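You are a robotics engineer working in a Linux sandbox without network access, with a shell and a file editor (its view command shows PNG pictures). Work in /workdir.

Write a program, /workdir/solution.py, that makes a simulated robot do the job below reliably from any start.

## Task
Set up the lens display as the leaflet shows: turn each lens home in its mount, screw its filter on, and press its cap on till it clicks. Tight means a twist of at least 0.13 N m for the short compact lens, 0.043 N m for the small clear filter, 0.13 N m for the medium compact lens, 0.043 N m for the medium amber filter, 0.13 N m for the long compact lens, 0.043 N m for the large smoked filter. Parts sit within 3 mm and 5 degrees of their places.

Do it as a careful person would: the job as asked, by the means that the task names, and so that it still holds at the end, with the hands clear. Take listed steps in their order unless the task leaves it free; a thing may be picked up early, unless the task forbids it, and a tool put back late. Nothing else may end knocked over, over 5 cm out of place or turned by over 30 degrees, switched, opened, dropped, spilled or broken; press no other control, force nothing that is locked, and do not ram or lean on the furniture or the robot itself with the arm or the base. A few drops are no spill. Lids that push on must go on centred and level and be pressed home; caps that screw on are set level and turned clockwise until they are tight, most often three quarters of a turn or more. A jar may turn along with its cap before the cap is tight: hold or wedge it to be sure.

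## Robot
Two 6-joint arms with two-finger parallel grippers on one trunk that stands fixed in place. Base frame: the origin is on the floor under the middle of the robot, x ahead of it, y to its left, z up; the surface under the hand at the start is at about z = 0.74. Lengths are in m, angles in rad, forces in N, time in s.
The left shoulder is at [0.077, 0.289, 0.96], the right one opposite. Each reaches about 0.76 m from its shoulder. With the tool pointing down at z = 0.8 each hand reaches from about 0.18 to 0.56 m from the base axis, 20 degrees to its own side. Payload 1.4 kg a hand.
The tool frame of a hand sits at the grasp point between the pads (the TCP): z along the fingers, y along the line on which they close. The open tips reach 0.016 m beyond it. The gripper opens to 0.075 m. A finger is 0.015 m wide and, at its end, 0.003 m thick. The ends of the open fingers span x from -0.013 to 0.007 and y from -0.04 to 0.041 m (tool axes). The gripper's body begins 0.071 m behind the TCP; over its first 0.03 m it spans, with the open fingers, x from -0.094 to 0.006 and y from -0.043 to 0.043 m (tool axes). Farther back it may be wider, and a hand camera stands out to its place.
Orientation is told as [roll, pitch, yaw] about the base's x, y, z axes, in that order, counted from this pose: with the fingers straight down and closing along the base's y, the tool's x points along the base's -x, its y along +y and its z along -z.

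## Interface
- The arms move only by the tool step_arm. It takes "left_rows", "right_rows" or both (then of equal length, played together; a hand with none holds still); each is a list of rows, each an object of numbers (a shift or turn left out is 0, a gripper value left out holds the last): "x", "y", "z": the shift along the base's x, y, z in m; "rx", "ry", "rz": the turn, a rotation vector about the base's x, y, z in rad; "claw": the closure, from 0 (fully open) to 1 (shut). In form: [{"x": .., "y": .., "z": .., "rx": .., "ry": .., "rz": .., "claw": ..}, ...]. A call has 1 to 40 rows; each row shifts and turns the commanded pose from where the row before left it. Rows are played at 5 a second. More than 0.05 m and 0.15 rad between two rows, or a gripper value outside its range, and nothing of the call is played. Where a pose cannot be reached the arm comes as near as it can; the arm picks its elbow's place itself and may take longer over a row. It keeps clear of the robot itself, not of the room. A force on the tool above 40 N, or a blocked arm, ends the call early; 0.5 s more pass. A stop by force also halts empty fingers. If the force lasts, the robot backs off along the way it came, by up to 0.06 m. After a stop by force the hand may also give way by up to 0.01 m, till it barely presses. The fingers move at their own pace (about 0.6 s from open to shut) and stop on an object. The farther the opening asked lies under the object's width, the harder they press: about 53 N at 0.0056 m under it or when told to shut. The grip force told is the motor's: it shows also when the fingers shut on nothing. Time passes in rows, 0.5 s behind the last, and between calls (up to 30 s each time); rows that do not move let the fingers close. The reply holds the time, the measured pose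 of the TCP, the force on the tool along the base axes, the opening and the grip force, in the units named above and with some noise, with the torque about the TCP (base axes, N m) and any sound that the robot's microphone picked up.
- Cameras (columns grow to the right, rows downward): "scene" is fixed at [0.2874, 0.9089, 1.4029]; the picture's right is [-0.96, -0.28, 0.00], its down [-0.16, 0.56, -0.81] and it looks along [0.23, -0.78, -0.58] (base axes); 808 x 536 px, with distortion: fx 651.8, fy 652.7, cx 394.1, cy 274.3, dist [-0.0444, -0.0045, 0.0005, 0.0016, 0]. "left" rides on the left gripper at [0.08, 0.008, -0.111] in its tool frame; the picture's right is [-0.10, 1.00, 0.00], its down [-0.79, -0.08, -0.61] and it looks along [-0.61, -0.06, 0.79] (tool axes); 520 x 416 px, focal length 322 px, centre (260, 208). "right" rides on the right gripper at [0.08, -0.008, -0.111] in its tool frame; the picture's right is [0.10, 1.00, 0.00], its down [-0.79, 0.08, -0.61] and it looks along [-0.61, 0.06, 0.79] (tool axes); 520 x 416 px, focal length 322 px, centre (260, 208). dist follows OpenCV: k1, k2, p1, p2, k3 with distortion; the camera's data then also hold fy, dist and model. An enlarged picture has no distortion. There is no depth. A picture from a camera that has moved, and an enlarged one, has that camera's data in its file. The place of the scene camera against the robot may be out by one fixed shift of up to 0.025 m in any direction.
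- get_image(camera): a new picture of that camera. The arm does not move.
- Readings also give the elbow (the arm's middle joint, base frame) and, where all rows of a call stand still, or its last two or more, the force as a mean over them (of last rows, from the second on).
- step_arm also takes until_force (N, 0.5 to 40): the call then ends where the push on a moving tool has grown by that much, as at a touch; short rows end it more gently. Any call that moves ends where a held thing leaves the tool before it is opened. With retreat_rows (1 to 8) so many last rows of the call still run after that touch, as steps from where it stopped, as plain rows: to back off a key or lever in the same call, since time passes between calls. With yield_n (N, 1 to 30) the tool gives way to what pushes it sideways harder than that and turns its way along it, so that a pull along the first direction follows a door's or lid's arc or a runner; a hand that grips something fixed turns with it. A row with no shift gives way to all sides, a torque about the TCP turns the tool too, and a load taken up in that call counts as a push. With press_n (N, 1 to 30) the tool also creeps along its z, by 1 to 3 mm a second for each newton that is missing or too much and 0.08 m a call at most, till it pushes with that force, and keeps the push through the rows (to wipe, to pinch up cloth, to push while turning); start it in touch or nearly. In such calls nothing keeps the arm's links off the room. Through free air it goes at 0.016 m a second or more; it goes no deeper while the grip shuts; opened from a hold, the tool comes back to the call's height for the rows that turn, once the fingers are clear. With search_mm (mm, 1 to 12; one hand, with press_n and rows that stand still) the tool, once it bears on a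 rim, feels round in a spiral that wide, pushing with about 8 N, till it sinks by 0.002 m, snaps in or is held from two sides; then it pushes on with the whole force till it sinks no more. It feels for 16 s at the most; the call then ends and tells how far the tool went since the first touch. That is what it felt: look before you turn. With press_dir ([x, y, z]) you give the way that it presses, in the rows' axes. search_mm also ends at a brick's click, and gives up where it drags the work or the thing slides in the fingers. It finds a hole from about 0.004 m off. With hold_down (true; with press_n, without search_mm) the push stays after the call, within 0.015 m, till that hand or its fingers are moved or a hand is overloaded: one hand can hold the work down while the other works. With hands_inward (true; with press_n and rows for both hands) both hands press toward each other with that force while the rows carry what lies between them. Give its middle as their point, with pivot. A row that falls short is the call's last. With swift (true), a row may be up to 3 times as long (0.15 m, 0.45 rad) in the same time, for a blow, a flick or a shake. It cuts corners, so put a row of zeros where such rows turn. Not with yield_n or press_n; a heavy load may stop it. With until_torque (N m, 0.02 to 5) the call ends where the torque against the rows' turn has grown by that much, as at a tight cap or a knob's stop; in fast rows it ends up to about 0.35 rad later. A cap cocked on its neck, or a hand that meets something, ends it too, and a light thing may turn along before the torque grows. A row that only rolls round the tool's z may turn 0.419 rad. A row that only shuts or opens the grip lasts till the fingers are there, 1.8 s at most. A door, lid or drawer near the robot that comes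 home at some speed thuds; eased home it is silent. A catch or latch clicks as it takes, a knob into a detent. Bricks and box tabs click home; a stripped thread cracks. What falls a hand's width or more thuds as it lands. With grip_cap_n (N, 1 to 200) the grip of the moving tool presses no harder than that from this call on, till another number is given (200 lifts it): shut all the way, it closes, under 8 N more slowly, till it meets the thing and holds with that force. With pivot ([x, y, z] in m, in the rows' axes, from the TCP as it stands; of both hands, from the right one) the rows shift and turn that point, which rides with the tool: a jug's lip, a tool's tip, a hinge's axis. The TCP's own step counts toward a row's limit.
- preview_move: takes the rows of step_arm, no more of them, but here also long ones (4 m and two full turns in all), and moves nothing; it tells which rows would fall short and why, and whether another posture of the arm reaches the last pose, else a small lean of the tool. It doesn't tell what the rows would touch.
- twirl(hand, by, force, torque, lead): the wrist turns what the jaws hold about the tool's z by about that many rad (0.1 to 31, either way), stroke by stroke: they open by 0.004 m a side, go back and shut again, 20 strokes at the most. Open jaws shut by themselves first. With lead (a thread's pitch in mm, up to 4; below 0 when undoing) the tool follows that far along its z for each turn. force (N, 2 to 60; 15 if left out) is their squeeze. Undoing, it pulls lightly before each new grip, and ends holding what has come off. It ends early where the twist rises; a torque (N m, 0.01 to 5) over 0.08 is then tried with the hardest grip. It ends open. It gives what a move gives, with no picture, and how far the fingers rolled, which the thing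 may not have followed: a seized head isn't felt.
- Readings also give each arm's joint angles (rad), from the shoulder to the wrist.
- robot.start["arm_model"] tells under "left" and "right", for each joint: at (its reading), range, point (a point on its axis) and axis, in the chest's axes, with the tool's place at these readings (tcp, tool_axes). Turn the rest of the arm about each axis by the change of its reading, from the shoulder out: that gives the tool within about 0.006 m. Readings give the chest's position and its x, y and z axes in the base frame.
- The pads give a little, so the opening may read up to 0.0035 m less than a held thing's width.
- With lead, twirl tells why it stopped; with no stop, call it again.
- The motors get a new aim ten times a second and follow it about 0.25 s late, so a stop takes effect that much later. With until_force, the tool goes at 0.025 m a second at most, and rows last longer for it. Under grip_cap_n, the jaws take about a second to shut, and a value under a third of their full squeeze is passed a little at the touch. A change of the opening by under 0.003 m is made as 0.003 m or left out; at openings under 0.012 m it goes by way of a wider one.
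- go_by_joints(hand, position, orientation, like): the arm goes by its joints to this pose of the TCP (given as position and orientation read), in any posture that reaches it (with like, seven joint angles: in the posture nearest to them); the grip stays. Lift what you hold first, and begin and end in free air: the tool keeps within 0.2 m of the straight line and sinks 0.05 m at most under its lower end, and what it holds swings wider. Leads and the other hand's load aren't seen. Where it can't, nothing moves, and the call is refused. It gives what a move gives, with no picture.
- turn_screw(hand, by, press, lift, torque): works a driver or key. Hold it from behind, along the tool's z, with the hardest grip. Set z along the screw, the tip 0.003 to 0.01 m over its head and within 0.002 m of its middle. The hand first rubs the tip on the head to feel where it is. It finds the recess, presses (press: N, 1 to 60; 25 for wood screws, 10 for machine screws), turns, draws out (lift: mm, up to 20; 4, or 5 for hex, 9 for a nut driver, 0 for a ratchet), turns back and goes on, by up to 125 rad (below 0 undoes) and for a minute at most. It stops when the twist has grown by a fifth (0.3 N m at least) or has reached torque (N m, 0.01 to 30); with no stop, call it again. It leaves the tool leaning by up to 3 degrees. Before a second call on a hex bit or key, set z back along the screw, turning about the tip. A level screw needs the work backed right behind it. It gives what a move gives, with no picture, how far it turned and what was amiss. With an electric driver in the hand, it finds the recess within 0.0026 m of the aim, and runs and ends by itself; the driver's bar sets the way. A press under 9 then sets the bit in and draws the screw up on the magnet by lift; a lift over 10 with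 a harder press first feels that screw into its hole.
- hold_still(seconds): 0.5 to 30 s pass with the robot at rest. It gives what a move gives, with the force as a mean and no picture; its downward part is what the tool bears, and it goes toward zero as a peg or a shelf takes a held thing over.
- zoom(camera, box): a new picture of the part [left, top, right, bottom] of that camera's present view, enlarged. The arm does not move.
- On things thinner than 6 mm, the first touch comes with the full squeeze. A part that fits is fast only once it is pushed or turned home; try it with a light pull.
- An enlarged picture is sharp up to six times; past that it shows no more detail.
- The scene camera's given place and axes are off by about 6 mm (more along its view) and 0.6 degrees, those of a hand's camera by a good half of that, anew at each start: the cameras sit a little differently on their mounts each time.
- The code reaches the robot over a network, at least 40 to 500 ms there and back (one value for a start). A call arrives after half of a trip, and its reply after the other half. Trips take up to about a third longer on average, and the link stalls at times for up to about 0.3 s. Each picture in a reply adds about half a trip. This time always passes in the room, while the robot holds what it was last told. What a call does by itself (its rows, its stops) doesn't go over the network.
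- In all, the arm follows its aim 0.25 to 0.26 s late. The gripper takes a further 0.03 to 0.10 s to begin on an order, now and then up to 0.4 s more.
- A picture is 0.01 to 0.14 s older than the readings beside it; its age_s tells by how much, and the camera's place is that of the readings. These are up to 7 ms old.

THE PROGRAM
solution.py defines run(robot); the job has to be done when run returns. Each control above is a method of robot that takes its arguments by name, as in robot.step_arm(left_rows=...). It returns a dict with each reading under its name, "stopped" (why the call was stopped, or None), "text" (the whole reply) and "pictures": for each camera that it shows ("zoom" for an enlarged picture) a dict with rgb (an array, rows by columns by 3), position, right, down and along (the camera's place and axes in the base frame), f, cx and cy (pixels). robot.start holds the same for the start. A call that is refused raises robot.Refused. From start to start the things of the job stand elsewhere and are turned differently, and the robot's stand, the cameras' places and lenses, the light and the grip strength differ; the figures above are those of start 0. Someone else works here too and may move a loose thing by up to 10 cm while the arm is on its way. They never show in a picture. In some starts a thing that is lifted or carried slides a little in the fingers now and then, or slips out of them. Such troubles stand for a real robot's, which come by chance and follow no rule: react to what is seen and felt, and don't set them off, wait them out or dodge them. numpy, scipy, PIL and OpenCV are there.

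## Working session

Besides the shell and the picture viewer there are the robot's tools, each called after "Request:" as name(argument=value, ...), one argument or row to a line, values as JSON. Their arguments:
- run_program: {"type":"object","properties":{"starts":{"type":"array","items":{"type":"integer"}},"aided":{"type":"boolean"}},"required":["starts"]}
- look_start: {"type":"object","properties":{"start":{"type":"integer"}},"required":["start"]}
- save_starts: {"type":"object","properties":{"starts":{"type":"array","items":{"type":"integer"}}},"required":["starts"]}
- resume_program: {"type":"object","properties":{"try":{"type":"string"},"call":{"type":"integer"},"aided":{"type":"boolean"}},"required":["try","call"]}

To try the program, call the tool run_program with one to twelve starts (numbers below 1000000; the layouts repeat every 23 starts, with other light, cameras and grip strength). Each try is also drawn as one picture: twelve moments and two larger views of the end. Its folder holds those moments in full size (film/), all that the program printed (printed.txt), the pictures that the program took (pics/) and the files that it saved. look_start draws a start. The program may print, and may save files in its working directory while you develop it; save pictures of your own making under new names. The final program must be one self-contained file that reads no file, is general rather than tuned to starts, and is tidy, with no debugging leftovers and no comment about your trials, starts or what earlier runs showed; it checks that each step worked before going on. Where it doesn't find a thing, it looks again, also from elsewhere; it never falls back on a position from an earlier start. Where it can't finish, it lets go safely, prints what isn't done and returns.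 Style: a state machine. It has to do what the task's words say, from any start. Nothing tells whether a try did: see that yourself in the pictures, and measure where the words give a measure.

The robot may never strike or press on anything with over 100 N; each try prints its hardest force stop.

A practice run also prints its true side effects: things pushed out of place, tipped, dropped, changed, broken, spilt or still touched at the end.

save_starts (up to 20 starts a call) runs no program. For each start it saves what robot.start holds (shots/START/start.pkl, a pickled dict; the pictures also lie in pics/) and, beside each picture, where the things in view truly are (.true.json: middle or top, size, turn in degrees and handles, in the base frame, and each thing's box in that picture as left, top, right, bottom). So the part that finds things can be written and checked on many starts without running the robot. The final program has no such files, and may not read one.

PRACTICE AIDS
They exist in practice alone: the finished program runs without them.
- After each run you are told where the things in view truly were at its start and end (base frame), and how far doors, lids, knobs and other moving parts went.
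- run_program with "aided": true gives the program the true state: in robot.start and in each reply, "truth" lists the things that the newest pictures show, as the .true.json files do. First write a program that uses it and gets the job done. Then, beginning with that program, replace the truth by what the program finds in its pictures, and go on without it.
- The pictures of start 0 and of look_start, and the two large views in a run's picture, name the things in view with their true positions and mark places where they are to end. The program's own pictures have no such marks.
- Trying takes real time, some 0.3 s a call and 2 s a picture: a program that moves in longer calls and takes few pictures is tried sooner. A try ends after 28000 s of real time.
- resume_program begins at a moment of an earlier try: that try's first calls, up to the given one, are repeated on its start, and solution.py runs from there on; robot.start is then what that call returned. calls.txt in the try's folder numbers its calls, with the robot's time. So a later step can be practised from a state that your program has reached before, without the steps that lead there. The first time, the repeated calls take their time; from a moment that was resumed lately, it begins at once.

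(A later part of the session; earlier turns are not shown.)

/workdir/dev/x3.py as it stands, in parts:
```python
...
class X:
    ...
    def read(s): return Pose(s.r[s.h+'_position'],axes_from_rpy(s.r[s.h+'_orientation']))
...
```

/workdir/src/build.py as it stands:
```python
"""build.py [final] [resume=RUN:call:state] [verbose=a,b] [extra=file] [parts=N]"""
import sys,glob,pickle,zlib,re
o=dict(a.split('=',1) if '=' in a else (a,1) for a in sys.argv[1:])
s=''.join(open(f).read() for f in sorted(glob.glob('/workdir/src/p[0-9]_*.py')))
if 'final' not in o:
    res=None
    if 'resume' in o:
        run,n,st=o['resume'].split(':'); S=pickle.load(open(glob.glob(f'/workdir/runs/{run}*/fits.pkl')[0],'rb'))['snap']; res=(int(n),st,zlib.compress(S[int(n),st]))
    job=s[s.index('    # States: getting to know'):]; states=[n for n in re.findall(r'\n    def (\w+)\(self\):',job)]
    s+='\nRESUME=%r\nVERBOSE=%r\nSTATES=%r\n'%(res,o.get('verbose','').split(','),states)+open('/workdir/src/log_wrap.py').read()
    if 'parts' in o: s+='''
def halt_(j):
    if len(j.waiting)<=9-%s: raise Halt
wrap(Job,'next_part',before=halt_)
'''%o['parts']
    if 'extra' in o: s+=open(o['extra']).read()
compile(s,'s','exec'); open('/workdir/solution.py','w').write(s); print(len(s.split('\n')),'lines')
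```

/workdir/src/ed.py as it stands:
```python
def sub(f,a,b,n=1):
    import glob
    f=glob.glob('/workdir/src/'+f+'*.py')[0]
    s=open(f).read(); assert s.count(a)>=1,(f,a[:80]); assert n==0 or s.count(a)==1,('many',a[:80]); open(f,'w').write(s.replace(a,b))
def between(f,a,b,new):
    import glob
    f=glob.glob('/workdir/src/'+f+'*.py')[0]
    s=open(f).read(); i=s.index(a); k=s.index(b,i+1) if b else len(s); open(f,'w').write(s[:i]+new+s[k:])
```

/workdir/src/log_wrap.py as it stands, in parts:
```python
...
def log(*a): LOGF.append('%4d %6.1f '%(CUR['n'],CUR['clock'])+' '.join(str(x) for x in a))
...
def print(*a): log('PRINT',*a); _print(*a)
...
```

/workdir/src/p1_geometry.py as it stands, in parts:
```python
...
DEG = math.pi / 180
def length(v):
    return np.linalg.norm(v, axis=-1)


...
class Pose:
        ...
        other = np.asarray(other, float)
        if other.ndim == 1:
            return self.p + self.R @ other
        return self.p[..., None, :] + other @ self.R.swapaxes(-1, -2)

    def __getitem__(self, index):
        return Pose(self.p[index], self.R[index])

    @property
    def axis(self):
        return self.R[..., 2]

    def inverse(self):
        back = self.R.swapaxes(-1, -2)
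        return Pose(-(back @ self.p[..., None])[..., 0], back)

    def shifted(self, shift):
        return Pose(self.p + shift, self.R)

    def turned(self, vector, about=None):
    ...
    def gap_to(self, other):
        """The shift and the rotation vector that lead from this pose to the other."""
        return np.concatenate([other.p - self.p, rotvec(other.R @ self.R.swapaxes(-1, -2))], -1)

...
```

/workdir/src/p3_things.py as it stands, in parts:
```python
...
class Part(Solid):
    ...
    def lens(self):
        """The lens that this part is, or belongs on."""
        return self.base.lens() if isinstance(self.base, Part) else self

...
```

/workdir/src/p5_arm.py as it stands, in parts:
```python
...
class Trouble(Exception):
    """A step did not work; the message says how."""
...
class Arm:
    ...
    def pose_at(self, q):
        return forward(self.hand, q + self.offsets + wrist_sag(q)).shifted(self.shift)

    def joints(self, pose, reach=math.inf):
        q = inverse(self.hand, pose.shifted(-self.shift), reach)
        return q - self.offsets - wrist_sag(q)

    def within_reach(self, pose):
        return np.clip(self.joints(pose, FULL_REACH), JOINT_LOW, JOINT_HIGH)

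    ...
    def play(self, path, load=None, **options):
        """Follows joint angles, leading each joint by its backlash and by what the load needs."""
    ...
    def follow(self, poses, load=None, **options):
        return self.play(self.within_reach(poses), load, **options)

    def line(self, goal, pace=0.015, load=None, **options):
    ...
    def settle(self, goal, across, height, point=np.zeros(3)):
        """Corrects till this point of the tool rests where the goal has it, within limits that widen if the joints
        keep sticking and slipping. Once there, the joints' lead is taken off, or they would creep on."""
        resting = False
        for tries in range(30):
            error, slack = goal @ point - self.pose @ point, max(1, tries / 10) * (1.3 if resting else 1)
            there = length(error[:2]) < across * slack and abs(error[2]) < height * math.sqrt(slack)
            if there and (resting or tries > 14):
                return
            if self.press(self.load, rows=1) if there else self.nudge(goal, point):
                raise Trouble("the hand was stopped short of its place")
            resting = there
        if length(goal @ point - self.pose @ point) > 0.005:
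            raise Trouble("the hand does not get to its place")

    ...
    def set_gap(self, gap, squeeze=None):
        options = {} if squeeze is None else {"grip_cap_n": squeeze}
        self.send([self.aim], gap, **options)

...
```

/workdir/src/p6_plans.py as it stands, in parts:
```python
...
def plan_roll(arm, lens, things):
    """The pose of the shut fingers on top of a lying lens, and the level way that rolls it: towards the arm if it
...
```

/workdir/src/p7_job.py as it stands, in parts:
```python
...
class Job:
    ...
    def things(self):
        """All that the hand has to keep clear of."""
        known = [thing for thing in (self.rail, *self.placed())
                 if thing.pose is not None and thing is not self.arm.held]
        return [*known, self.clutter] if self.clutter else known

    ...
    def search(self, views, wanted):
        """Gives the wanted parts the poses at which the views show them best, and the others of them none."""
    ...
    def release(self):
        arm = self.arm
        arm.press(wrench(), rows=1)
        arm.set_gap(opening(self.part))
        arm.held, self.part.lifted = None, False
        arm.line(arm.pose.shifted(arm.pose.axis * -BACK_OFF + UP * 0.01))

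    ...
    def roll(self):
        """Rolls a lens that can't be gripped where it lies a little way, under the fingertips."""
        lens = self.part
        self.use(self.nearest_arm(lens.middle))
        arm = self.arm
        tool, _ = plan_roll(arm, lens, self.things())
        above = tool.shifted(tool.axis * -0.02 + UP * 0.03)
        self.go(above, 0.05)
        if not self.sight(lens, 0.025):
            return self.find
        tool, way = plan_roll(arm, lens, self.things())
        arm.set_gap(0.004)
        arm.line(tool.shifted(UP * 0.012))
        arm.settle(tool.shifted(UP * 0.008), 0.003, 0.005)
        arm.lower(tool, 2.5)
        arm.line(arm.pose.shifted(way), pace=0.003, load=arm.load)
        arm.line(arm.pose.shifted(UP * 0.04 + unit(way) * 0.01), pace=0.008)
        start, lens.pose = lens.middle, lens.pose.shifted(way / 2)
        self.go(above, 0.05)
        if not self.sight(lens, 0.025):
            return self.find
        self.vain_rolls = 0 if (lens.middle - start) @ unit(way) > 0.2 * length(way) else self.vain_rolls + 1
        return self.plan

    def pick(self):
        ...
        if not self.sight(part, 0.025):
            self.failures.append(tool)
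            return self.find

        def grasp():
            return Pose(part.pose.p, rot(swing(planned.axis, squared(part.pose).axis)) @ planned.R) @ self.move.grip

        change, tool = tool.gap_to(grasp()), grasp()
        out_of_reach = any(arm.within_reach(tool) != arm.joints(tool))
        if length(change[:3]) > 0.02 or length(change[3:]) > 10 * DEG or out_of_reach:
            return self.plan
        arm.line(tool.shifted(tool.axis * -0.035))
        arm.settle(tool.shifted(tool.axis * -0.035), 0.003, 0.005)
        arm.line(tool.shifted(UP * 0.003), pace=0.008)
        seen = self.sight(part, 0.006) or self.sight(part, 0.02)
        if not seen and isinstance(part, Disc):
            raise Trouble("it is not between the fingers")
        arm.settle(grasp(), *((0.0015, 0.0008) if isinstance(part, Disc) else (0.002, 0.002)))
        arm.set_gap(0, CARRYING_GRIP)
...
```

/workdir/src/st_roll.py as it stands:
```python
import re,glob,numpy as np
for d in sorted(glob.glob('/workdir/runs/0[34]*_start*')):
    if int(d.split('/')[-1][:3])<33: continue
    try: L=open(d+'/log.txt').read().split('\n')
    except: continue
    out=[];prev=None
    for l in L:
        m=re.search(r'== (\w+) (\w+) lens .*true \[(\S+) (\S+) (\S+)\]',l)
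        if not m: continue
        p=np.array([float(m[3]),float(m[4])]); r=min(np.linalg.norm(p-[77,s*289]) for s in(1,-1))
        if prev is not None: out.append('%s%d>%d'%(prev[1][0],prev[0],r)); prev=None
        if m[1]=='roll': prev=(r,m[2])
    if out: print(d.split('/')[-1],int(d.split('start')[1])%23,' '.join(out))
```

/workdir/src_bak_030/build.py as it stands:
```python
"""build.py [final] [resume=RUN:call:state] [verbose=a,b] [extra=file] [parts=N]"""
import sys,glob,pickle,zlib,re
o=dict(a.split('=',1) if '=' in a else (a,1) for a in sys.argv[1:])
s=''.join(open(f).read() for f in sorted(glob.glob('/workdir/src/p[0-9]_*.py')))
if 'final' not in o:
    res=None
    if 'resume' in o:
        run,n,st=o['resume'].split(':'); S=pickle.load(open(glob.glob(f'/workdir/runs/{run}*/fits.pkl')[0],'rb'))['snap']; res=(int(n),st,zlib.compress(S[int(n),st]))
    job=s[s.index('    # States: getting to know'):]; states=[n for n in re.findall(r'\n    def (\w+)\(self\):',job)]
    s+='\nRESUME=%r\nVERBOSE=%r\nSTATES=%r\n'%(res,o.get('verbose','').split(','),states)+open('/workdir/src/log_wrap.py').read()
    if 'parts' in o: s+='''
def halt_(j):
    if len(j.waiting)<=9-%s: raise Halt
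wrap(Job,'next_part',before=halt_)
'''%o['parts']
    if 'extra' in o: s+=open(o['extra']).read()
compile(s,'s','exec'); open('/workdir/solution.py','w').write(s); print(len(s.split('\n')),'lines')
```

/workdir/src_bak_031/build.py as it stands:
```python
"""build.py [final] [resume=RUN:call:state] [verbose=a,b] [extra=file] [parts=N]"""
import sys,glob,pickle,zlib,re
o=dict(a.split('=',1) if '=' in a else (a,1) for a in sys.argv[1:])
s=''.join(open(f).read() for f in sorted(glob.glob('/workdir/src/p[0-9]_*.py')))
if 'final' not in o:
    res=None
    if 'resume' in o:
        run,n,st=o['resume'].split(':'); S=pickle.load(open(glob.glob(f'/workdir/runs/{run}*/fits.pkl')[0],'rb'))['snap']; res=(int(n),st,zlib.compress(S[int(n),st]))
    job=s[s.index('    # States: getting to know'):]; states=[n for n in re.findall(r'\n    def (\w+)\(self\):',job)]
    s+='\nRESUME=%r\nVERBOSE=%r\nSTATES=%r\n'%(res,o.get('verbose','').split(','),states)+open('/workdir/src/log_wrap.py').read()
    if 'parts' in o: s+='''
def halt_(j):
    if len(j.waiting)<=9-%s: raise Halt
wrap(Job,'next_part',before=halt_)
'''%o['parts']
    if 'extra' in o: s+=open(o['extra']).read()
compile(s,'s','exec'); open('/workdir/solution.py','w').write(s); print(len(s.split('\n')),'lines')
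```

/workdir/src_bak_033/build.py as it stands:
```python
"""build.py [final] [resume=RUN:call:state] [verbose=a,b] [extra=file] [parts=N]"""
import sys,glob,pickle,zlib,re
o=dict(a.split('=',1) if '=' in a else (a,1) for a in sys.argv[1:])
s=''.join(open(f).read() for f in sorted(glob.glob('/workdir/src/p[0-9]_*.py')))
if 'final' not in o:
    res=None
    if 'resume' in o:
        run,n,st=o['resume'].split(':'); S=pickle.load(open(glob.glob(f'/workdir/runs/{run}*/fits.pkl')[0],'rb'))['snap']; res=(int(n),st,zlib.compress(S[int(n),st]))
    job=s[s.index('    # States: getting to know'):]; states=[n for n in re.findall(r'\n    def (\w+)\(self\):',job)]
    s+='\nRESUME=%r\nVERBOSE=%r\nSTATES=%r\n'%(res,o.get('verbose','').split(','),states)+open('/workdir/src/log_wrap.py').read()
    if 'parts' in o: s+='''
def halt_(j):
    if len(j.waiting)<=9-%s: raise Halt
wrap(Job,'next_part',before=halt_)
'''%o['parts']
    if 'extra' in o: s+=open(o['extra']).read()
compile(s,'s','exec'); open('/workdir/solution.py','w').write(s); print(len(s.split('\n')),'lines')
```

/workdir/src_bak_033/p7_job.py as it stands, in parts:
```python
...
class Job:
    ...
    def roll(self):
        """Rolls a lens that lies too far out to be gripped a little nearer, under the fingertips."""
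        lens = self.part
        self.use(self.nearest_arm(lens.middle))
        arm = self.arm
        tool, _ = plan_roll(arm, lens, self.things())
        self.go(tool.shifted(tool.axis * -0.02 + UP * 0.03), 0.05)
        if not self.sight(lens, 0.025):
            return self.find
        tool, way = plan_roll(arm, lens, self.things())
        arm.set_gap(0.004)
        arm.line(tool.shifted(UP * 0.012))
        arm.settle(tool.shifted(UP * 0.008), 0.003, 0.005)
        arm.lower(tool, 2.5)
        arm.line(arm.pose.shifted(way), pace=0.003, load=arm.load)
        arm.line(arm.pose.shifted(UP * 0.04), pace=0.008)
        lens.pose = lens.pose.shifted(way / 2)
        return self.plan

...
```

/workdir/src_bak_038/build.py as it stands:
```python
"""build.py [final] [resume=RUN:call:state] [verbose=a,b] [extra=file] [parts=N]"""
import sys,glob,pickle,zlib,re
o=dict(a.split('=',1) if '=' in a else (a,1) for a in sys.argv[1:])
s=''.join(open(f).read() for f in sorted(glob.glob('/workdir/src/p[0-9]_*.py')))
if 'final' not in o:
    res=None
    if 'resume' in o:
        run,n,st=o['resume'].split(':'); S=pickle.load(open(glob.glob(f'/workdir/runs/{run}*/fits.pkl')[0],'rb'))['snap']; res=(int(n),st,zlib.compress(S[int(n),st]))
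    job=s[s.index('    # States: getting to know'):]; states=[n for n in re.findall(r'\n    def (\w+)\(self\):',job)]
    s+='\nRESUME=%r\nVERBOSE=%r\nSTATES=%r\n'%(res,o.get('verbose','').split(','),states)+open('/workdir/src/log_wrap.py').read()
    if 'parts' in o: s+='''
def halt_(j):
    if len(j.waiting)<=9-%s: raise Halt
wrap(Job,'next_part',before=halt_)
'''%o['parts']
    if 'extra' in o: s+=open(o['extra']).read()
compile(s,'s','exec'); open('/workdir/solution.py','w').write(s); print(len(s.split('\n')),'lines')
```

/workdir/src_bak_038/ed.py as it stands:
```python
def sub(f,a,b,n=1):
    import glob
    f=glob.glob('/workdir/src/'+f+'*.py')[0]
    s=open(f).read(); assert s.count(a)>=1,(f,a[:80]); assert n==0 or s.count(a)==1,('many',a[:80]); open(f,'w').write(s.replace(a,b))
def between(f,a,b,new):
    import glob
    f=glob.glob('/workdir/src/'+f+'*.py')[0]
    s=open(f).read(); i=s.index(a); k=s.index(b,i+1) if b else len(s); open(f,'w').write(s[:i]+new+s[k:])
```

View /workdir/v/a.png

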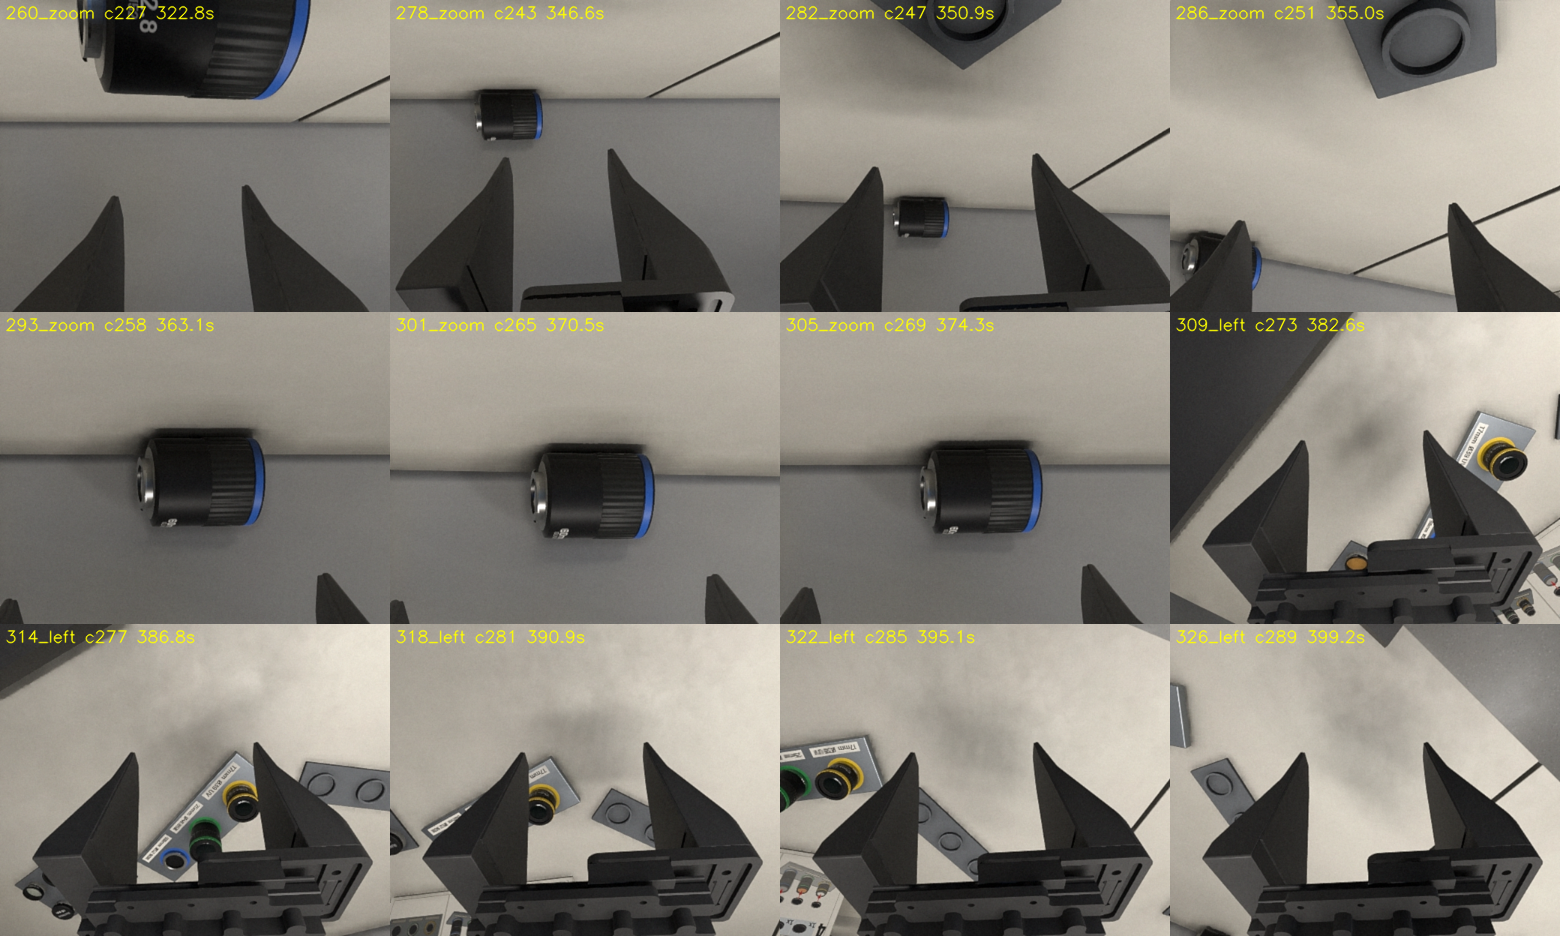

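```bash
cd /workdir/src; cat > e61.py <<'E'
from ed import *
sub('p7','''        arm = self.arm
        tool, _ = plan_roll(arm, lens, self.things())
''','''        arm, planned = self.arm, lens.middle
        tool, way = plan_roll(arm, lens, self.things())
''')
sub('p7','''        tool, way = plan_roll(arm, lens, self.things())
        arm.set_gap(0.004)
''','''        start, tool = lens.middle, tool.shifted(lens.middle - planned)
        if length(start - planned) > 0.012 or not arm.reaches(tool):
            return self.plan
        arm.set_gap(0.004)
''')
sub('p7','''        start, lens.pose = lens.middle, lens.pose.shifted(way / 2)
''','''        lens.pose = lens.pose.shifted(way / 2)
''')
sub('p7','''        out_of_reach = any(arm.within_reach(tool) != arm.joints(tool))
        if length(change[:3]) > 0.02 or length(change[3:]) > 10 * DEG or out_of_reach:
''','''        if length(change[:3]) > 0.02 or length(change[3:]) > 10 * DEG or not arm.reaches(tool):
''')
sub('p5','''    @property
    def pose(self):
        return self.pose_at(self.q)
''','''    def reaches(self, pose):
        return all(self.within_reach(pose) == self.joints(pose))

    @property
    def pose(self):
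        return self.pose_at(self.q)
''')
sub('p5','''        return self.play(self.within_reach(poses), load, **options)
''','''        path = self.within_reach(poses)
        if np.abs(np.diff([self.q, *path], axis=0)).max() > 1:
            raise Trouble("the arm can't go that way smoothly")
        return self.play(path, load, **options)
''')
sub('p5','''        resting = False
        for tries in range(30):
''','''        if length(self.pose.gap_to(goal)[3:]) > 20 * DEG:
            raise Trouble("the hand is turned the wrong way")
        resting = False
        for tries in range(30):
''')
E
python e61.py; sed -n 95,173p p1_geometry.py; grep -n "arm.line\|arm.follow\|\.settle" p7_job.py | cut -c1-140
```

```text
    def inverse(self):
        back = self.R.swapaxes(-1, -2)
        return Pose(-(back @ self.p[..., None])[..., 0], back)

    def shifted(self, shift):
        return Pose(self.p + shift, self.R)

    def turned(self, vector, about=None):
        about = self.p if about is None else about
        return Pose(about, rot(vector)) @ self.shifted(-about)

    def gap_to(self, other):
        """The shift and the rotation vector that lead from this pose to the other."""
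        return np.concatenate([other.p - self.p, rotvec(other.R @ self.R.swapaxes(-1, -2))], -1)

    def moved(self, step):
        return Pose(self.p + step[..., :3], rot(step[..., 3:]) @ self.R)


def pointing(p, axis):
    return Pose(p, rot(swing(UP, axis)))


# ---------------------------------------------------------------------------------------------------------------
# Arm kinematics
# ---------------------------------------------------------------------------------------------------------------

SIDE = {"left": -1.0, "right": 1.0}
SHOULDER = {hand: np.array([0.06, -0.3 * side, 0.96]) for hand, side in SIDE.items()}
FINGERS_DOWN = np.diag([-1.0, 1.0, -1.0])
HIP, UPPER_ARM, FOREARM, WRIST, ELBOW_ZERO = 0.02, 0.264, 0.25224, 0.0739, 0.2402
FULL_REACH = (UPPER_ARM + FOREARM) * math.cos(0.08)
WRIST_TO_TCP = np.array([0.044, 0, 0.1664])
JOINT_LOW = np.array([-2.583, -1.535, ELBOW_ZERO, -1.535, 0.035, -2.059])
JOINT_HIGH = np.array([3.019, 2.059, 3.054, 1.535, 3.106, 2.059])


def tool_axes(heading, lean):
    """Axes of a tool whose fingers lean from straight down towards the heading."""
    return turn(UP, heading) @ turn(Y, -np.asarray(lean)) @ FINGERS_DOWN


def forward(hand, q):
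    """Tool poses for joint angles."""
    side = SIDE[hand]
    heading, upper, fore, wrist = side * q[..., 0], q[..., 1], q[..., 1:3].sum(-1) - ELBOW_ZERO, q[..., 1:4].sum(-1)
    out = HIP + UPPER_ARM * np.sin(upper) + FOREARM * np.sin(fore) + WRIST * np.sin(wrist)
    rise = UPPER_ARM * np.cos(upper) + FOREARM * np.cos(fore) + WRIST * np.cos(wrist)
    R = (turn(UP, heading) @ turn(Y, wrist - math.pi) @ turn(X, side * (math.pi / 2 - q[..., 4]))
         @ FINGERS_DOWN @ turn(UP, side * q[..., 5]))
    centre = np.stack([out * np.cos(heading), out * np.sin(heading), rise], -1)
    return Pose(SHOULDER[hand] + centre + R @ WRIST_TO_TCP, R)


def inverse(hand, pose, reach=math.inf):
    """Joint angles for the poses, drawn in on the level where upper arm and forearm would span more than `reach`.

    Out of reach, the elbow's angle comes out beyond its straight position.
    """
    side = SIDE[hand]
    centre = pose.p - pose.R @ WRIST_TO_TCP - SHOULDER[hand]
    heading = np.arctan2(centre[..., 1], centre[..., 0])
    local = turn(UP, -heading) @ pose.R
    sway = np.arcsin(np.clip(local[..., 1, 2], -1, 1))
    wrist = np.arctan2(local[..., 0, 2], local[..., 2, 2]) % (2 * math.pi)
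    roll = (turn(Y, wrist - math.pi) @ turn(X, sway) @ FINGERS_DOWN).swapaxes(-1, -2) @ local
    out, rise = length(centre[..., :2]) - HIP - WRIST * np.sin(wrist), centre[..., 2] - WRIST * np.cos(wrist)
    out = np.minimum(out, np.sqrt(np.maximum(reach ** 2 - rise ** 2, 0)))
    cosine = (out ** 2 + rise ** 2 - UPPER_ARM ** 2 - FOREARM ** 2) / (2 * UPPER_ARM * FOREARM)
    bend = np.arccos(np.clip(cosine, -1, 1))
    upper = np.arctan2(out, rise) - np.arctan2(FOREARM * np.sin(bend), UPPER_ARM + FOREARM * np.cos(bend))
    elbow = bend + ELBOW_ZERO - np.maximum(cosine - 1, 0)
    return np.stack([side * heading, upper, elbow, wrist - upper - elbow, math.pi / 2 - side * sway,
                     side * np.arctan2(roll[..., 1, 0], roll[..., 0, 0])], -1)


def jacobian(hand, q):
    q = np.asarray(q)[..., None, :]
    return forward(hand, q).gap_to(forward(hand, q + 1e-5 * np.eye(6))).swapaxes(-1, -2) / 1e-5
247:            self.arm.line(goal(), pace=0.008)
298:        arm.line(arm.pose.shifted(arm.pose.axis * -BACK_OFF + UP * 0.01))
357:            arm.settle((Pose(part.pose.p) @ grip).shifted(UP * raised), 0.0018, 0.001)
374:            arm.follow(path[passed + 1:], push, until_torque=self.part.twist)
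377:                arm.follow(path[passed + 1:passed + 3], push)
386:        self.arm.follow((Pose(self.part.pose.p) @ grips[(len(grips.p) - 1) % 2::2]).shifted(UP * 0.001))
515:        arm.line(tool.shifted(UP * 0.012))
516:        arm.settle(tool.shifted(UP * 0.008), 0.003, 0.005)
518:        arm.line(arm.pose.shifted(way), pace=0.003, load=arm.load)
519:        arm.line(arm.pose.shifted(UP * 0.04 + unit(way) * 0.01), pace=0.008)
546:        arm.line(tool.shifted(tool.axis * -0.035))
547:        arm.settle(tool.shifted(tool.axis * -0.035), 0.003, 0.005)
548:        arm.line(tool.shifted(UP * 0.003), pace=0.008)
552:        arm.settle(grasp(), *((0.0015, 0.0008) if isinstance(part, Disc) else (0.002, 0.002)))
557:        arm.line(arm.pose.shifted(UP * HOVER), pace=0.008)
570:        arm.line(arm.placing(place).shifted(UP * 0.012))
593:        arm.line(self.over_seat(rim + UP * 0.028))
601:        arm.line(tool.shifted(rim + UP * 0.003), pace=0.003)
602:        arm.settle(tool.shifted(rim + UP * 0.002), 0.0007, 0.0015, arm.hold @ foot)
617:        self.arm.line(self.arm.pose.shifted(UP * 0.025), pace=0.005)
663:        arm.line(tool.shifted(UP * 0.012))
664:        arm.settle(tool.shifted(UP * 0.009), 0.002, 0.002)
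668:        arm.line(arm.pose.shifted(UP * 0.03), pace=0.008)
684:            arm.line(arm.pose.shifted(UP * 0.03))
```

```bash
cd /workdir/runs; python - <<'E'
import glob,re,collections
C=collections.Counter(); ex={}
for d in sorted(glob.glob('03[3-9]_start*')+glob.glob('04*_start*')):
    try: L=open(d+'/log.txt').read().split('\n')
    except: continue
    st=None
    for i,l in enumerate(L):
        m=re.search(r'== (\w+) ',l)
        if m: st=m[1]
        m=re.search(r'! stopped in row \d+ \(\w+ hand\): ([^;(]*)',l)
        if m and 'torque grew' not in l: C[st,m[1]]+=1; ex[st,m[1]]=(d,i+1)
for k,v in C.items(): print(k,v,ex[k])
E
```

```text
('carry', 'the held thing left the tool') 10 ('042_start21', 157)
('push_home', 'the arm was blocked ') 3 ('041_start133', 755)
('pick', 'the held thing left the tool') 6 ('041_start115', 861)
('insert', 'the held thing left the tool') 9 ('042_start21', 28)
('tighten', 'the held thing left the tool') 3 ('034_start29', 288)
('press_on', 'the arm was blocked') 2 ('034_start33', 361)
('put_aside', 'the held thing left the tool') 1 ('041_start115', 120)
('press_on', 'the arm was blocked ') 1 ('041_start133', 734)
('roll', 'the arm was blocked ') 2 ('042_start21', 134)
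('roll', 'the force on the tool passed its limit at 40 N ') 1 ('042_start21', 123)
```

```bash
cd /workdir/runs; sed -n 282,294p 034_start29/log.txt | cut -c1-170;  sed -n 726,760p 041_start133/log.txt | cut -c1-170
```

```text
 801 1302.5     settle [-1.0 -1.1 -1.0] -> [1.1 -0.7 0.2] rot 0.4 calls 2
 802 1304.9     grip [53.8] 17.0 moved [-0.2 -0.2 -2.3]
 804 1308.1       ! stopped in row 4 (left hand): the torque grew by the amount asked; the commanded pose is now the measured one []
 806 1310.9       ! stopped in row 3 (left hand): the torque grew by the amount asked; the commanded pose is now the measured one []
 807 1312.2     stroke 30 of 100 FIRM lean 35 12*:-0.03 6:0.06 3*:-0.05 6:0.40 gap [53.5] true [599.0 173.0 839.0] tilt 0 yaw 35.0
 816 1323.7     settle [-1.1 0.1 2.4] -> [-1.2 1.2 0.5] rot 1.0 calls 6
 817 1326.7       ! stopped in row 1 (left hand): the held thing left the tool; the commanded pose is now the measured one []
 817 1326.7     grip [39.8] 0.0 moved [0.6 0.1 4.2]
 822 1332.9     settle [2.4 -1.2 7.6] -> [-0.6 0.3 -0.1] rot 0.3 calls 4
 823 1335.3     grip [53.8] 16.4 moved [0.8 -1.8 0.7]
 825 1337.9       ! stopped in row 3 (left hand): the torque grew by the amount asked; the commanded pose is now the measured one []
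 826 1339.1     stroke 15 of 20 FIRM lean 35 3*:0.00 9:0.52 gap [53.5] true [599.0 173.0 839.0] tilt 0 yaw 35.0
 829 1343.1 == next_part smoked filter left [600.2 180.9 840.2] true [599.0 173.0 839.0] tilt 0 yaw 35.0
1704 2505.8     bite [-7.4] lean 44
1707 2508.8     match#195 long lens  OK 0.96 142 d [-2.1 -4.2 -0.1] tilt 0.6
1710 2513.5     rest calls 2 [-0.6 -0.5 -0.9]
1711 2513.5     match#196 long lens  OK 0.88 134 d [1.0 -2.4 1.6] tilt 0.1
1724 2526.9     settle [-1.2 1.1 -2.2] -> [-0.3 0.5 -1.8] rot 0.3 calls 12
1727 2530.2     lower [-0.8 0.7 -1.4] rot 0.1 calls 3 true [602.0 40.0 847.0] tilt 0 yaw -98.0
1727 2530.2 == press_on large cap right [608.7 36.9 847.8] true [602.0 40.0 847.0] tilt 0 yaw -98.0
1728 2531.4     press [-0. -0. -7.] moved [0.1 -1.2 -1.3] rot 0.3 F [-1.4, -0.2, 5.9] gap [53.6]
1729 2533.1       ! stopped in row 2 (right hand): the arm was blocked (hand on something outside); the commanded pose is now the measured one []
1729 2533.1     press [ -0.  -0. -10.] moved [0.9 0.7 1.6] rot 0.3 F [-0.2, 0.0, 0.6] gap [53.6]
1733 2537.8 == inspect large cap right [608.7 36.9 847.8] true [602.0 40.0 847.0] tilt 0 yaw -98.0
1735 2545.1     sync moved [-0.4 2.2 0.6] lead [ 0.4 -1.  -0.1  0.6 -0.5  0.2] [ 0.1 -0.7 -0.3  0.4 -0.5  0.2]
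1739 2554.1     rest calls 2 [-0.1 -0.9 0.4]
1740 2554.1     match#197 long lens  OK 0.80 173 d [-0.8 3.7 -0.9] tilt 0.4
1742 2555.9     match#198 long lens  OK 0.71 139 d [0.2 -0.0 -0.6] tilt 0.2
1742 2555.9     match#199 long lens  OK 0.83 180 d [-0.4 0.3 0.2] tilt 0.5
1742 2555.9     sits True
1742 2555.9 == centre large cap left [607.8 40.6 846.9] true [602.0 40.0 847.0] tilt 0 yaw -98.0
1746 2561.0     match#200 long lens  OK 0.82 164 d [0.3 1.0 0.6] tilt 0.8
1749 2564.7     match#201 long lens  OK 0.79 160 d [1.9 1.8 0.4] tilt 0.5
1760 2576.9     settle [-5.4 0.8 11.5] -> [-0.6 -0.9 -0.3] rot 0.1 calls 11
1761 2578.9     grip [53.9] 20.0 moved [-0.3 -1.3 0.1]
1774 2594.7     settle [-1.2 -0.7 2.2] -> [-0.8 -1.9 1.0] rot 0.2 calls 10
1775 2596.9     grip [53.6] 19.3 moved [-0.2 0.1 -0.4]
1778 2600.6 == push_home large cap left [610.0 43.5 847.9] true [601.0 40.0 847.0] tilt 0 yaw -98.0
1790 2616.0     settle [-2.3 0.5 5.2] -> [-1.6 0.6 0.8] rot 0.8 calls 10
1795 2621.9     lower [-1.0 0.9 -0.5] rot 0.3 calls 5 
1796 2623.0       ! None ['heard: snap']
1796 2623.0     press [ -0.  -0. -10.] moved [-1.2 1.0 -2.2] rot 0.4 F [-0.5, 0.5, 10.4] gap [14.6]
1797 2624.8       ! stopped in row 2 (left hand): the arm was blocked (hand on something outside); the commanded pose is now the measured one []
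1797 2624.8     press [ -0.  -0. -14.] moved [2.1 -1.7 0.8] rot 1.0 F [1.4, 0.5, 0.1] gap [14.6]
1799 2627.5 == next_part large cap left [610.0 43.5 847.9] true [601.0 40.0 846.0] tilt 0 yaw -98.0
1799 2627.5 == finish  left 
1801 2634.4     sync moved [2.4 -2.6 2.6] lead [ 1.1 -1.6  0.2  0.   0.2  1. ] [ 0.3 -0.9  0.2  0.   0.3  0.6]
1801 2634.4 PRINT The lens display is set up.
```

```bash
cd /workdir/src; python build.py parts=3
```

```text
2297 lines
```

Request:
run_program(
  starts=[136,21,44],
  aided=true,
)

```text
start 136: the program ran to its end; ended at 621 s after 459 calls; force stops 0; side effects: none; picture: runs/043_start136/film.png
truly, at the start (base frame, m): lens display rail middle [0.384, 0.126, 0.752], turned 8.0 degrees; short compact lens middle [0.604, 0.163, 0.76], turned -155.0 degrees; small clear filter middle [0.464, -0.193, 0.759], turned -84.0 degrees; small pinch cap middle [0.481, -0.083, 0.759], turned -79.0 degrees; medium compact lens middle [0.682, 0.525, 0.767], turned 111.0 degrees; medium amber filter middle [0.371, -0.064, 0.759], turned -64.0 degrees; medium pinch cap middle [0.527, -0.148, 0.759], turned -65.0 degrees; long compact lens middle [0.785, 0.49, 0.769], turned -47.0 degrees; large smoked filter middle [0.417, -0.129, 0.759], turned -44.0 degrees; large pinch cap middle [0.434, -0.018, 0.759], turned -51.0 degrees; lens holder middle [0.535, 0.47, 0.747], turned -122.0 degrees; filter board middle [0.449, -0.106, 0.747], turned -54.0 degrees
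truly, at the end (base frame, m): lens display rail middle [0.384, 0.126, 0.752], turned 8.0 degrees; short compact lens middle [0.292, 0.122, 0.778], turned 64.0 degrees; small clear filter middle [0.464, -0.193, 0.759], turned -84.0 degrees; small pinch cap middle [0.481, -0.083, 0.759], turned -79.0 degrees; medium compact lens middle [0.383, 0.135, 0.785], turned -39.0 degrees; medium amber filter middle [0.371, -0.064, 0.759], turned -64.0 degrees; medium pinch cap middle [0.527, -0.148, 0.759], turned -65.0 degrees; long compact lens middle [0.474, 0.148, 0.797], turned -126.0 degrees; large smoked filter middle [0.417, -0.129, 0.759], turned -44.0 degrees; large pinch cap middle [0.434, -0.018, 0.759], turned -51.0 degrees; filter board middle [0.449, -0.106, 0.747], turned -54.0 degrees; leaflet middle [0.795, 0.183, 0.873], turned -84.0 degrees; lens holder middle [0.535, 0.47, 0.747], turned -122.0 degrees

start 21: the program ran to its end; ended at 576 s after 434 calls; force stops 0; side effects: none; picture: runs/043_start21/film.png
truly, at the start (base frame, m): lens display rail middle [0.384, 0.126, 0.752], turned 8.0 degrees; short compact lens middle [0.604, 0.162, 0.76], turned -155.0 degrees; small clear filter middle [0.464, -0.194, 0.759], turned -84.0 degrees; small pinch cap middle [0.481, -0.083, 0.759], turned -79.0 degrees; medium compact lens middle [0.683, 0.525, 0.767], turned 111.0 degrees; medium amber filter middle [0.37, -0.064, 0.759], turned -64.0 degrees; medium pinch cap middle [0.527, -0.148, 0.759], turned -65.0 degrees; long compact lens middle [0.785, 0.489, 0.769], turned -47.0 degrees; large smoked filter middle [0.417, -0.129, 0.759], turned -44.0 degrees; large pinch cap middle [0.434, -0.018, 0.759], turned -51.0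 degrees; filter board middle [0.449, -0.106, 0.747], turned -54.0 degrees; lens holder middle [0.535, 0.47, 0.747], turned -122.0 degrees
truly, at the end (base frame, m): lens display rail middle [0.384, 0.126, 0.752], turned 8.0 degrees; short compact lens middle [0.292, 0.122, 0.778], turned 64.0 degrees; small pinch cap middle [0.481, -0.083, 0.759], turned -79.0 degrees; medium compact lens middle [0.383, 0.135, 0.785], turned -46.0 degrees; medium amber filter middle [0.37, -0.064, 0.759], turned -64.0 degrees; medium pinch cap middle [0.527, -0.148, 0.759], turned -65.0 degrees; long compact lens middle [0.474, 0.148, 0.797], turned 18.0 degrees; large smoked filter middle [0.417, -0.129, 0.759], turned -44.0 degrees; large pinch cap middle [0.434, -0.018, 0.759], turned -51.0 degrees; filter board middle [0.449, -0.106, 0.747], turned -54.0 degrees; leaflet middle [0.766, 0.153, 0.873], turned -75.0 degrees; lens holder middle [0.535, 0.47, 0.747], turned -122.0 degrees

start 44: the program ran to its end; ended at 734 s after 524 calls; force stops 0; side effects: none; picture: runs/043_start44/film.png
truly, at the start (base frame, m): lens display rail middle [0.384, 0.126, 0.752], turned 8.0 degrees; short compact lens middle [0.604, 0.163, 0.76], turned -155.0 degrees; small clear filter middle [0.464, -0.193, 0.759], turned -84.0 degrees; small pinch cap middle [0.481, -0.083, 0.759], turned -79.0 degrees; medium compact lens middle [0.682, 0.525, 0.767], turned 111.0 degrees; medium amber filter middle [0.371, -0.064, 0.759], turned -64.0 degrees; medium pinch cap middle [0.527, -0.148, 0.759], turned -65.0 degrees; long compact lens middle [0.785, 0.49, 0.769], turned -47.0 degrees; large smoked filter middle [0.417, -0.129, 0.759], turned -44.0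 degrees; large pinch cap middle [0.434, -0.018, 0.759], turned -51.0 degrees; filter board middle [0.449, -0.106, 0.747], turned -54.0 degrees; lens holder middle [0.535, 0.47, 0.747], turned -122.0 degrees
truly, at the end (base frame, m): lens display rail middle [0.384, 0.126, 0.752], turned 8.0 degrees; short compact lens middle [0.292, 0.123, 0.778], turned 64.0 degrees; small pinch cap middle [0.481, -0.083, 0.759], turned -79.0 degrees; medium compact lens middle [0.383, 0.135, 0.785], turned -17.0 degrees; medium amber filter middle [0.371, -0.064, 0.759], turned -64.0 degrees; medium pinch cap middle [0.527, -0.148, 0.759], turned -65.0 degrees; long compact lens middle [0.474, 0.148, 0.797], turned 86.0 degrees; large pinch cap middle [0.434, -0.018, 0.759], turned -51.0 degrees; filter board middle [0.449, -0.106, 0.747], turned -54.0 degrees; leaflet middle [0.773, 0.168, 0.873], turned -78.0 degrees; lens holder middle [0.535, 0.47, 0.747], turned -122.0 degrees
long lens: it does not go into its seat
```

```bash
cd /workdir/src; python st_roll.py | grep ^043; python sm.py 43 - lens; awk '/== insert long lens/{f=1} f' ../runs/043_start44/log.txt | grep -v "rows \|sync\|rest calls\|over_seat" | cut -c1-150 | sed -n 1,62p
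```

```text
043_start136 21 l735>729 l729>715 l715>699 l699>683 l683>667
043_start21 21 l735>722 l722>708 l708>692 l692>686
043_start44 21 l735>735 l735>723 l723>708 l708>692 l692>679
21 short lens 80-149 fPIT 95 [75, 20]
21 medium lens 149-235 fPIT 85 [70, 15]
21 long lens 235-434 fRRRRPDPIT 80 [70, 10]
44 short lens 80-149 fPIT 80 [70, 10]
44 medium lens 149-217 fPIT 80 [70, 10]
44 long lens 217-524 fRRRRRPDPIwIwIwIw!ADPIT 85 [75, 10]
136 short lens 80-158 fPIT 95 [75, 20]
136 medium lens 158-236 fPIT 85 [75, 10]
136 long lens 236-459 fRRRRRPDPIwIT 80 [70, 10]
 356  542.3 == insert long lens left [481.1 298.5 779.8] true [485.0 289.0 821.0] tilt 1 yaw 167.0
 360  547.4     match#32 long lens held OK 0.86 110 d [-0.7 0.4 0.1] tilt 0.3
 360  547.4     bite [-28.6] lean 0
 363  550.0     match#33 lens display rail  OK 0.97 106 d [-1.6 -1.7 0.4] tilt 0.3
 366  552.9     match#34 lens display rail  OK 1.00 87 d [0.3 -0.1 -0.2] tilt 0.3
 372  559.4     settle [-0.7 0.3 -6.2] -> [-0.4 -0.2 -1.1] rot 0.2 calls 5
 375  562.8     lower [1.3 0.3 4.8] rot 0.3 calls 3 true [475.0 146.0 803.0] tilt 1 yaw 147.0
 375  562.8 == withdraw long lens left [474.8 150.9 814.8] true [475.0 146.0 803.0] tilt 1 yaw 147.0
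 376  564.7 == insert long lens left [474.8 150.9 814.8] true [475.0 146.0 822.0] tilt 1 yaw 147.0
 380  568.6     match#35 long lens held OK 0.84 108 d [-0.3 0.2 0.2] tilt 0.9
 380  568.6     bite [-28.7] lean 1
 384  572.2     match#36 lens display rail  OK 0.99 116 d [-0.9 0.5 -0.2] tilt 0.3
 387  575.1     match#37 lens display rail  OK 1.00 85 d [0.9 -0.1 -0.1] tilt 0.3
 392  580.4     settle [1.7 -1.2 -0.8] -> [0.5 -0.4 -0.1] rot 0.2 calls 4
 395  583.9     lower [1.7 -1.5 4.9] rot 0.7 calls 3 true [475.0 145.0 803.0] tilt 1 yaw 138.0
 395  583.9 == withdraw long lens left [473.1 149.4 813.3] true [475.0 145.0 803.0] tilt 1 yaw 138.0
 396  585.7 == insert long lens left [473.1 149.4 813.3] true [474.0 146.0 817.0] tilt 1 yaw 138.0
 400  589.7     match#38 long lens held OK 0.88 113 d [-0.2 -0.1 0.4] tilt 0.8
 400  589.7     bite [-28.8] lean 2
 403  592.3     match#39 lens display rail  OK 1.00 122 d [-0.3 -0.1 -0.1] tilt 0.4
 406  595.2     match#40 lens display rail  OK 1.00 119 d [-0.1 -0.2 -0.0] tilt 0.5
 416  605.6     settle [0.5 -1.5 -1.2] -> [-0.6 0.1 -1.6] rot 0.3 calls 9
 419  609.2     lower [-0.6 0.4 4.6] rot 0.1 calls 3 true [471.0 148.0 803.0] tilt 1 yaw 128.0
 419  609.2 == withdraw long lens left [478.9 142.1 813.6] true [471.0 148.0 803.0] tilt 1 yaw 128.0
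 420  611.1 == insert long lens left [478.9 142.1 813.6] true [471.0 148.0 819.0] tilt 1 yaw 128.0
 424  615.1     match#41 long lens held OK 0.89 117 d [-0.2 -0.1 -0.1] tilt 0.3
 424  615.1     bite [-28.9] lean 2
 427  617.7     match#42 lens display rail  OK 0.91 120 d [2.2 1.7 0.8] tilt 0.3
 430  620.5     match#43 lens display rail  OK 0.99 115 d [-0.5 -0.5 -1.0] tilt 0.5
 433  624.1     settle [-0.1 -2.1 -1.0] -> [0.1 -0.8 -1.7] rot 0.1 calls 2
 436  627.5     lower [0.2 -1.0 4.5] rot 0.3 calls 3 true [475.0 147.0 803.0] tilt 1 yaw 118.0
 436  627.5 == withdraw long lens left [475.0 146.7 815.0] true [475.0 147.0 803.0] tilt 1 yaw 118.0
 437  629.4 PRINT long lens: it does not go into its seat
 437  629.4 == recover long lens left [475.0 146.7 815.0] true [475.0 146.0 820.0] tilt 0 yaw 118.0
 438  630.7 == put_aside long lens left [475.0 146.7 815.0] true [473.0 147.0 841.0] tilt 1 yaw 118.0
 440  635.9 == set_down long lens left [466.9 156.1 844.8] true [406.0 251.0 824.0] tilt 0 yaw 157.0
 446  643.0     lower [0.8 -0.9 -3.1] rot 0.2 calls 5 true [407.0 252.0 779.0] tilt 1 yaw 157.0
 449  646.4 == plan long lens left [400.7 259.1 778.9] true [408.0 252.0 779.0] tilt 0 yaw 157.0
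 449  646.4    move left lean 0 cost 0.0 seat spots 74
 449  646.4 == pick long lens left [400.7 259.1 778.9] true [408.0 252.0 779.0] tilt 0 yaw 157.0
 453  649.6     match#44 long lens  OK 0.91 104 d [1.4 1.0 0.6] tilt 0.5
 455  651.8     settle [1.1 0.5 3.2] -> [0.9 0.6 3.7] rot 0.5 calls 1
 458  654.6     match#45 long lens  OK 0.89 99 d [-0.7 -0.6 -0.6] tilt 0.3
 460  656.6     settle [0.8 -0.1 5.3] -> [0.3 0.4 1.9] rot 0.1 calls 2
 461  658.1     grip [57.0] 31.0 moved [0.2 0.0 -0.1]
 462  660.2 == insert long lens left [401.3 259.4 778.9] true [406.0 253.0 824.0] tilt 1 yaw 157.0
 466  665.1     match#46 long lens held OK 0.87 108 d [0.3 0.0 0.6] tilt 0.5
 466  665.1     bite [-30.0] lean 0
 469  667.7     match#47 lens display rail  OK 0.95 106 d [-1.2 -2.2 -0.5] tilt 0.3
 472  670.7     match#48 lens display rail  OK 1.00 83 d [0.9 -0.2 -0.3] tilt 0.3
 492  689.5     settle [0.4 -1.4 -1.2] -> [0.6 -0.2 -0.6] rot 0.3 calls 19
 495  692.9     lower [-0.3 0.1 -0.7] rot 0.2 calls 3 true [474.0 148.0 797.0] tilt 0 yaw 148.0
 498  696.2 == tighten long lens left [468.7 153.8 798.9] true [474.0 148.0 797.0] tilt 0 yaw 148.0
 502  703.0     match#49 long lens  OK 0.94 135 d [0.8 3.4 0.3] tilt 0.5
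 505  706.3     match#50 long lens  OK 0.98 139 d [-0.5 -0.1 -0.7] tilt 0.4
 508  709.4     settle [0.9 -1.0 8.9] -> [0.3 -0.9 0.8] rot 0.2 calls 3
 509  711.4     grip [57.4] 16.1 moved [-0.5 0.5 -0.6]
 511  716.9       ! stopped in row 14 (left hand): the torque grew by the amount asked; the commanded pose is now the measured one []
 512  718.0     stroke 75 of 185 FIRM lean 0 63*:-0.12 6:0.72 gap [57.7] true [474.0 148.0 797.0] tilt 0 yaw 86.0
 517  725.4     settle [-0.9 -0.1 -3.5] -> [-2.0 0.4 -0.7] rot 0.4 calls 2
 518  727.8     grip [57.7] 16.0 moved [1.8 -0.2 -0.3]
 520  729.8       ! stopped in row 2 (left hand): the torque grew by the amount asked; the commanded pose is now the measured one []
```

```bash
cd /workdir/src; awk 'length>120' p[0-9]_*.py; python mock.py 1 >/tmp/mock.txt 2>&1; tail -3 /tmp/mock.txt; python build.py final; cp ../solution.py ../final_044.py; rm -rf ../src_bak_044; mkdir ../src_bak_044; cp p[0-9]_*.py ../src_bak_044/; python -m pyflakes ../solution.py 2>&1 | head; grep -n "pickle\|open(\|truth" ../solution.py | head
```

```text
long lens: it does not come tight
Not done: long lens, smoked filter, large cap
 829 1037.1 PRINT Not done: long lens, smoked filter, large cap
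2156 lines
python3.13: No module named pyflakes
```

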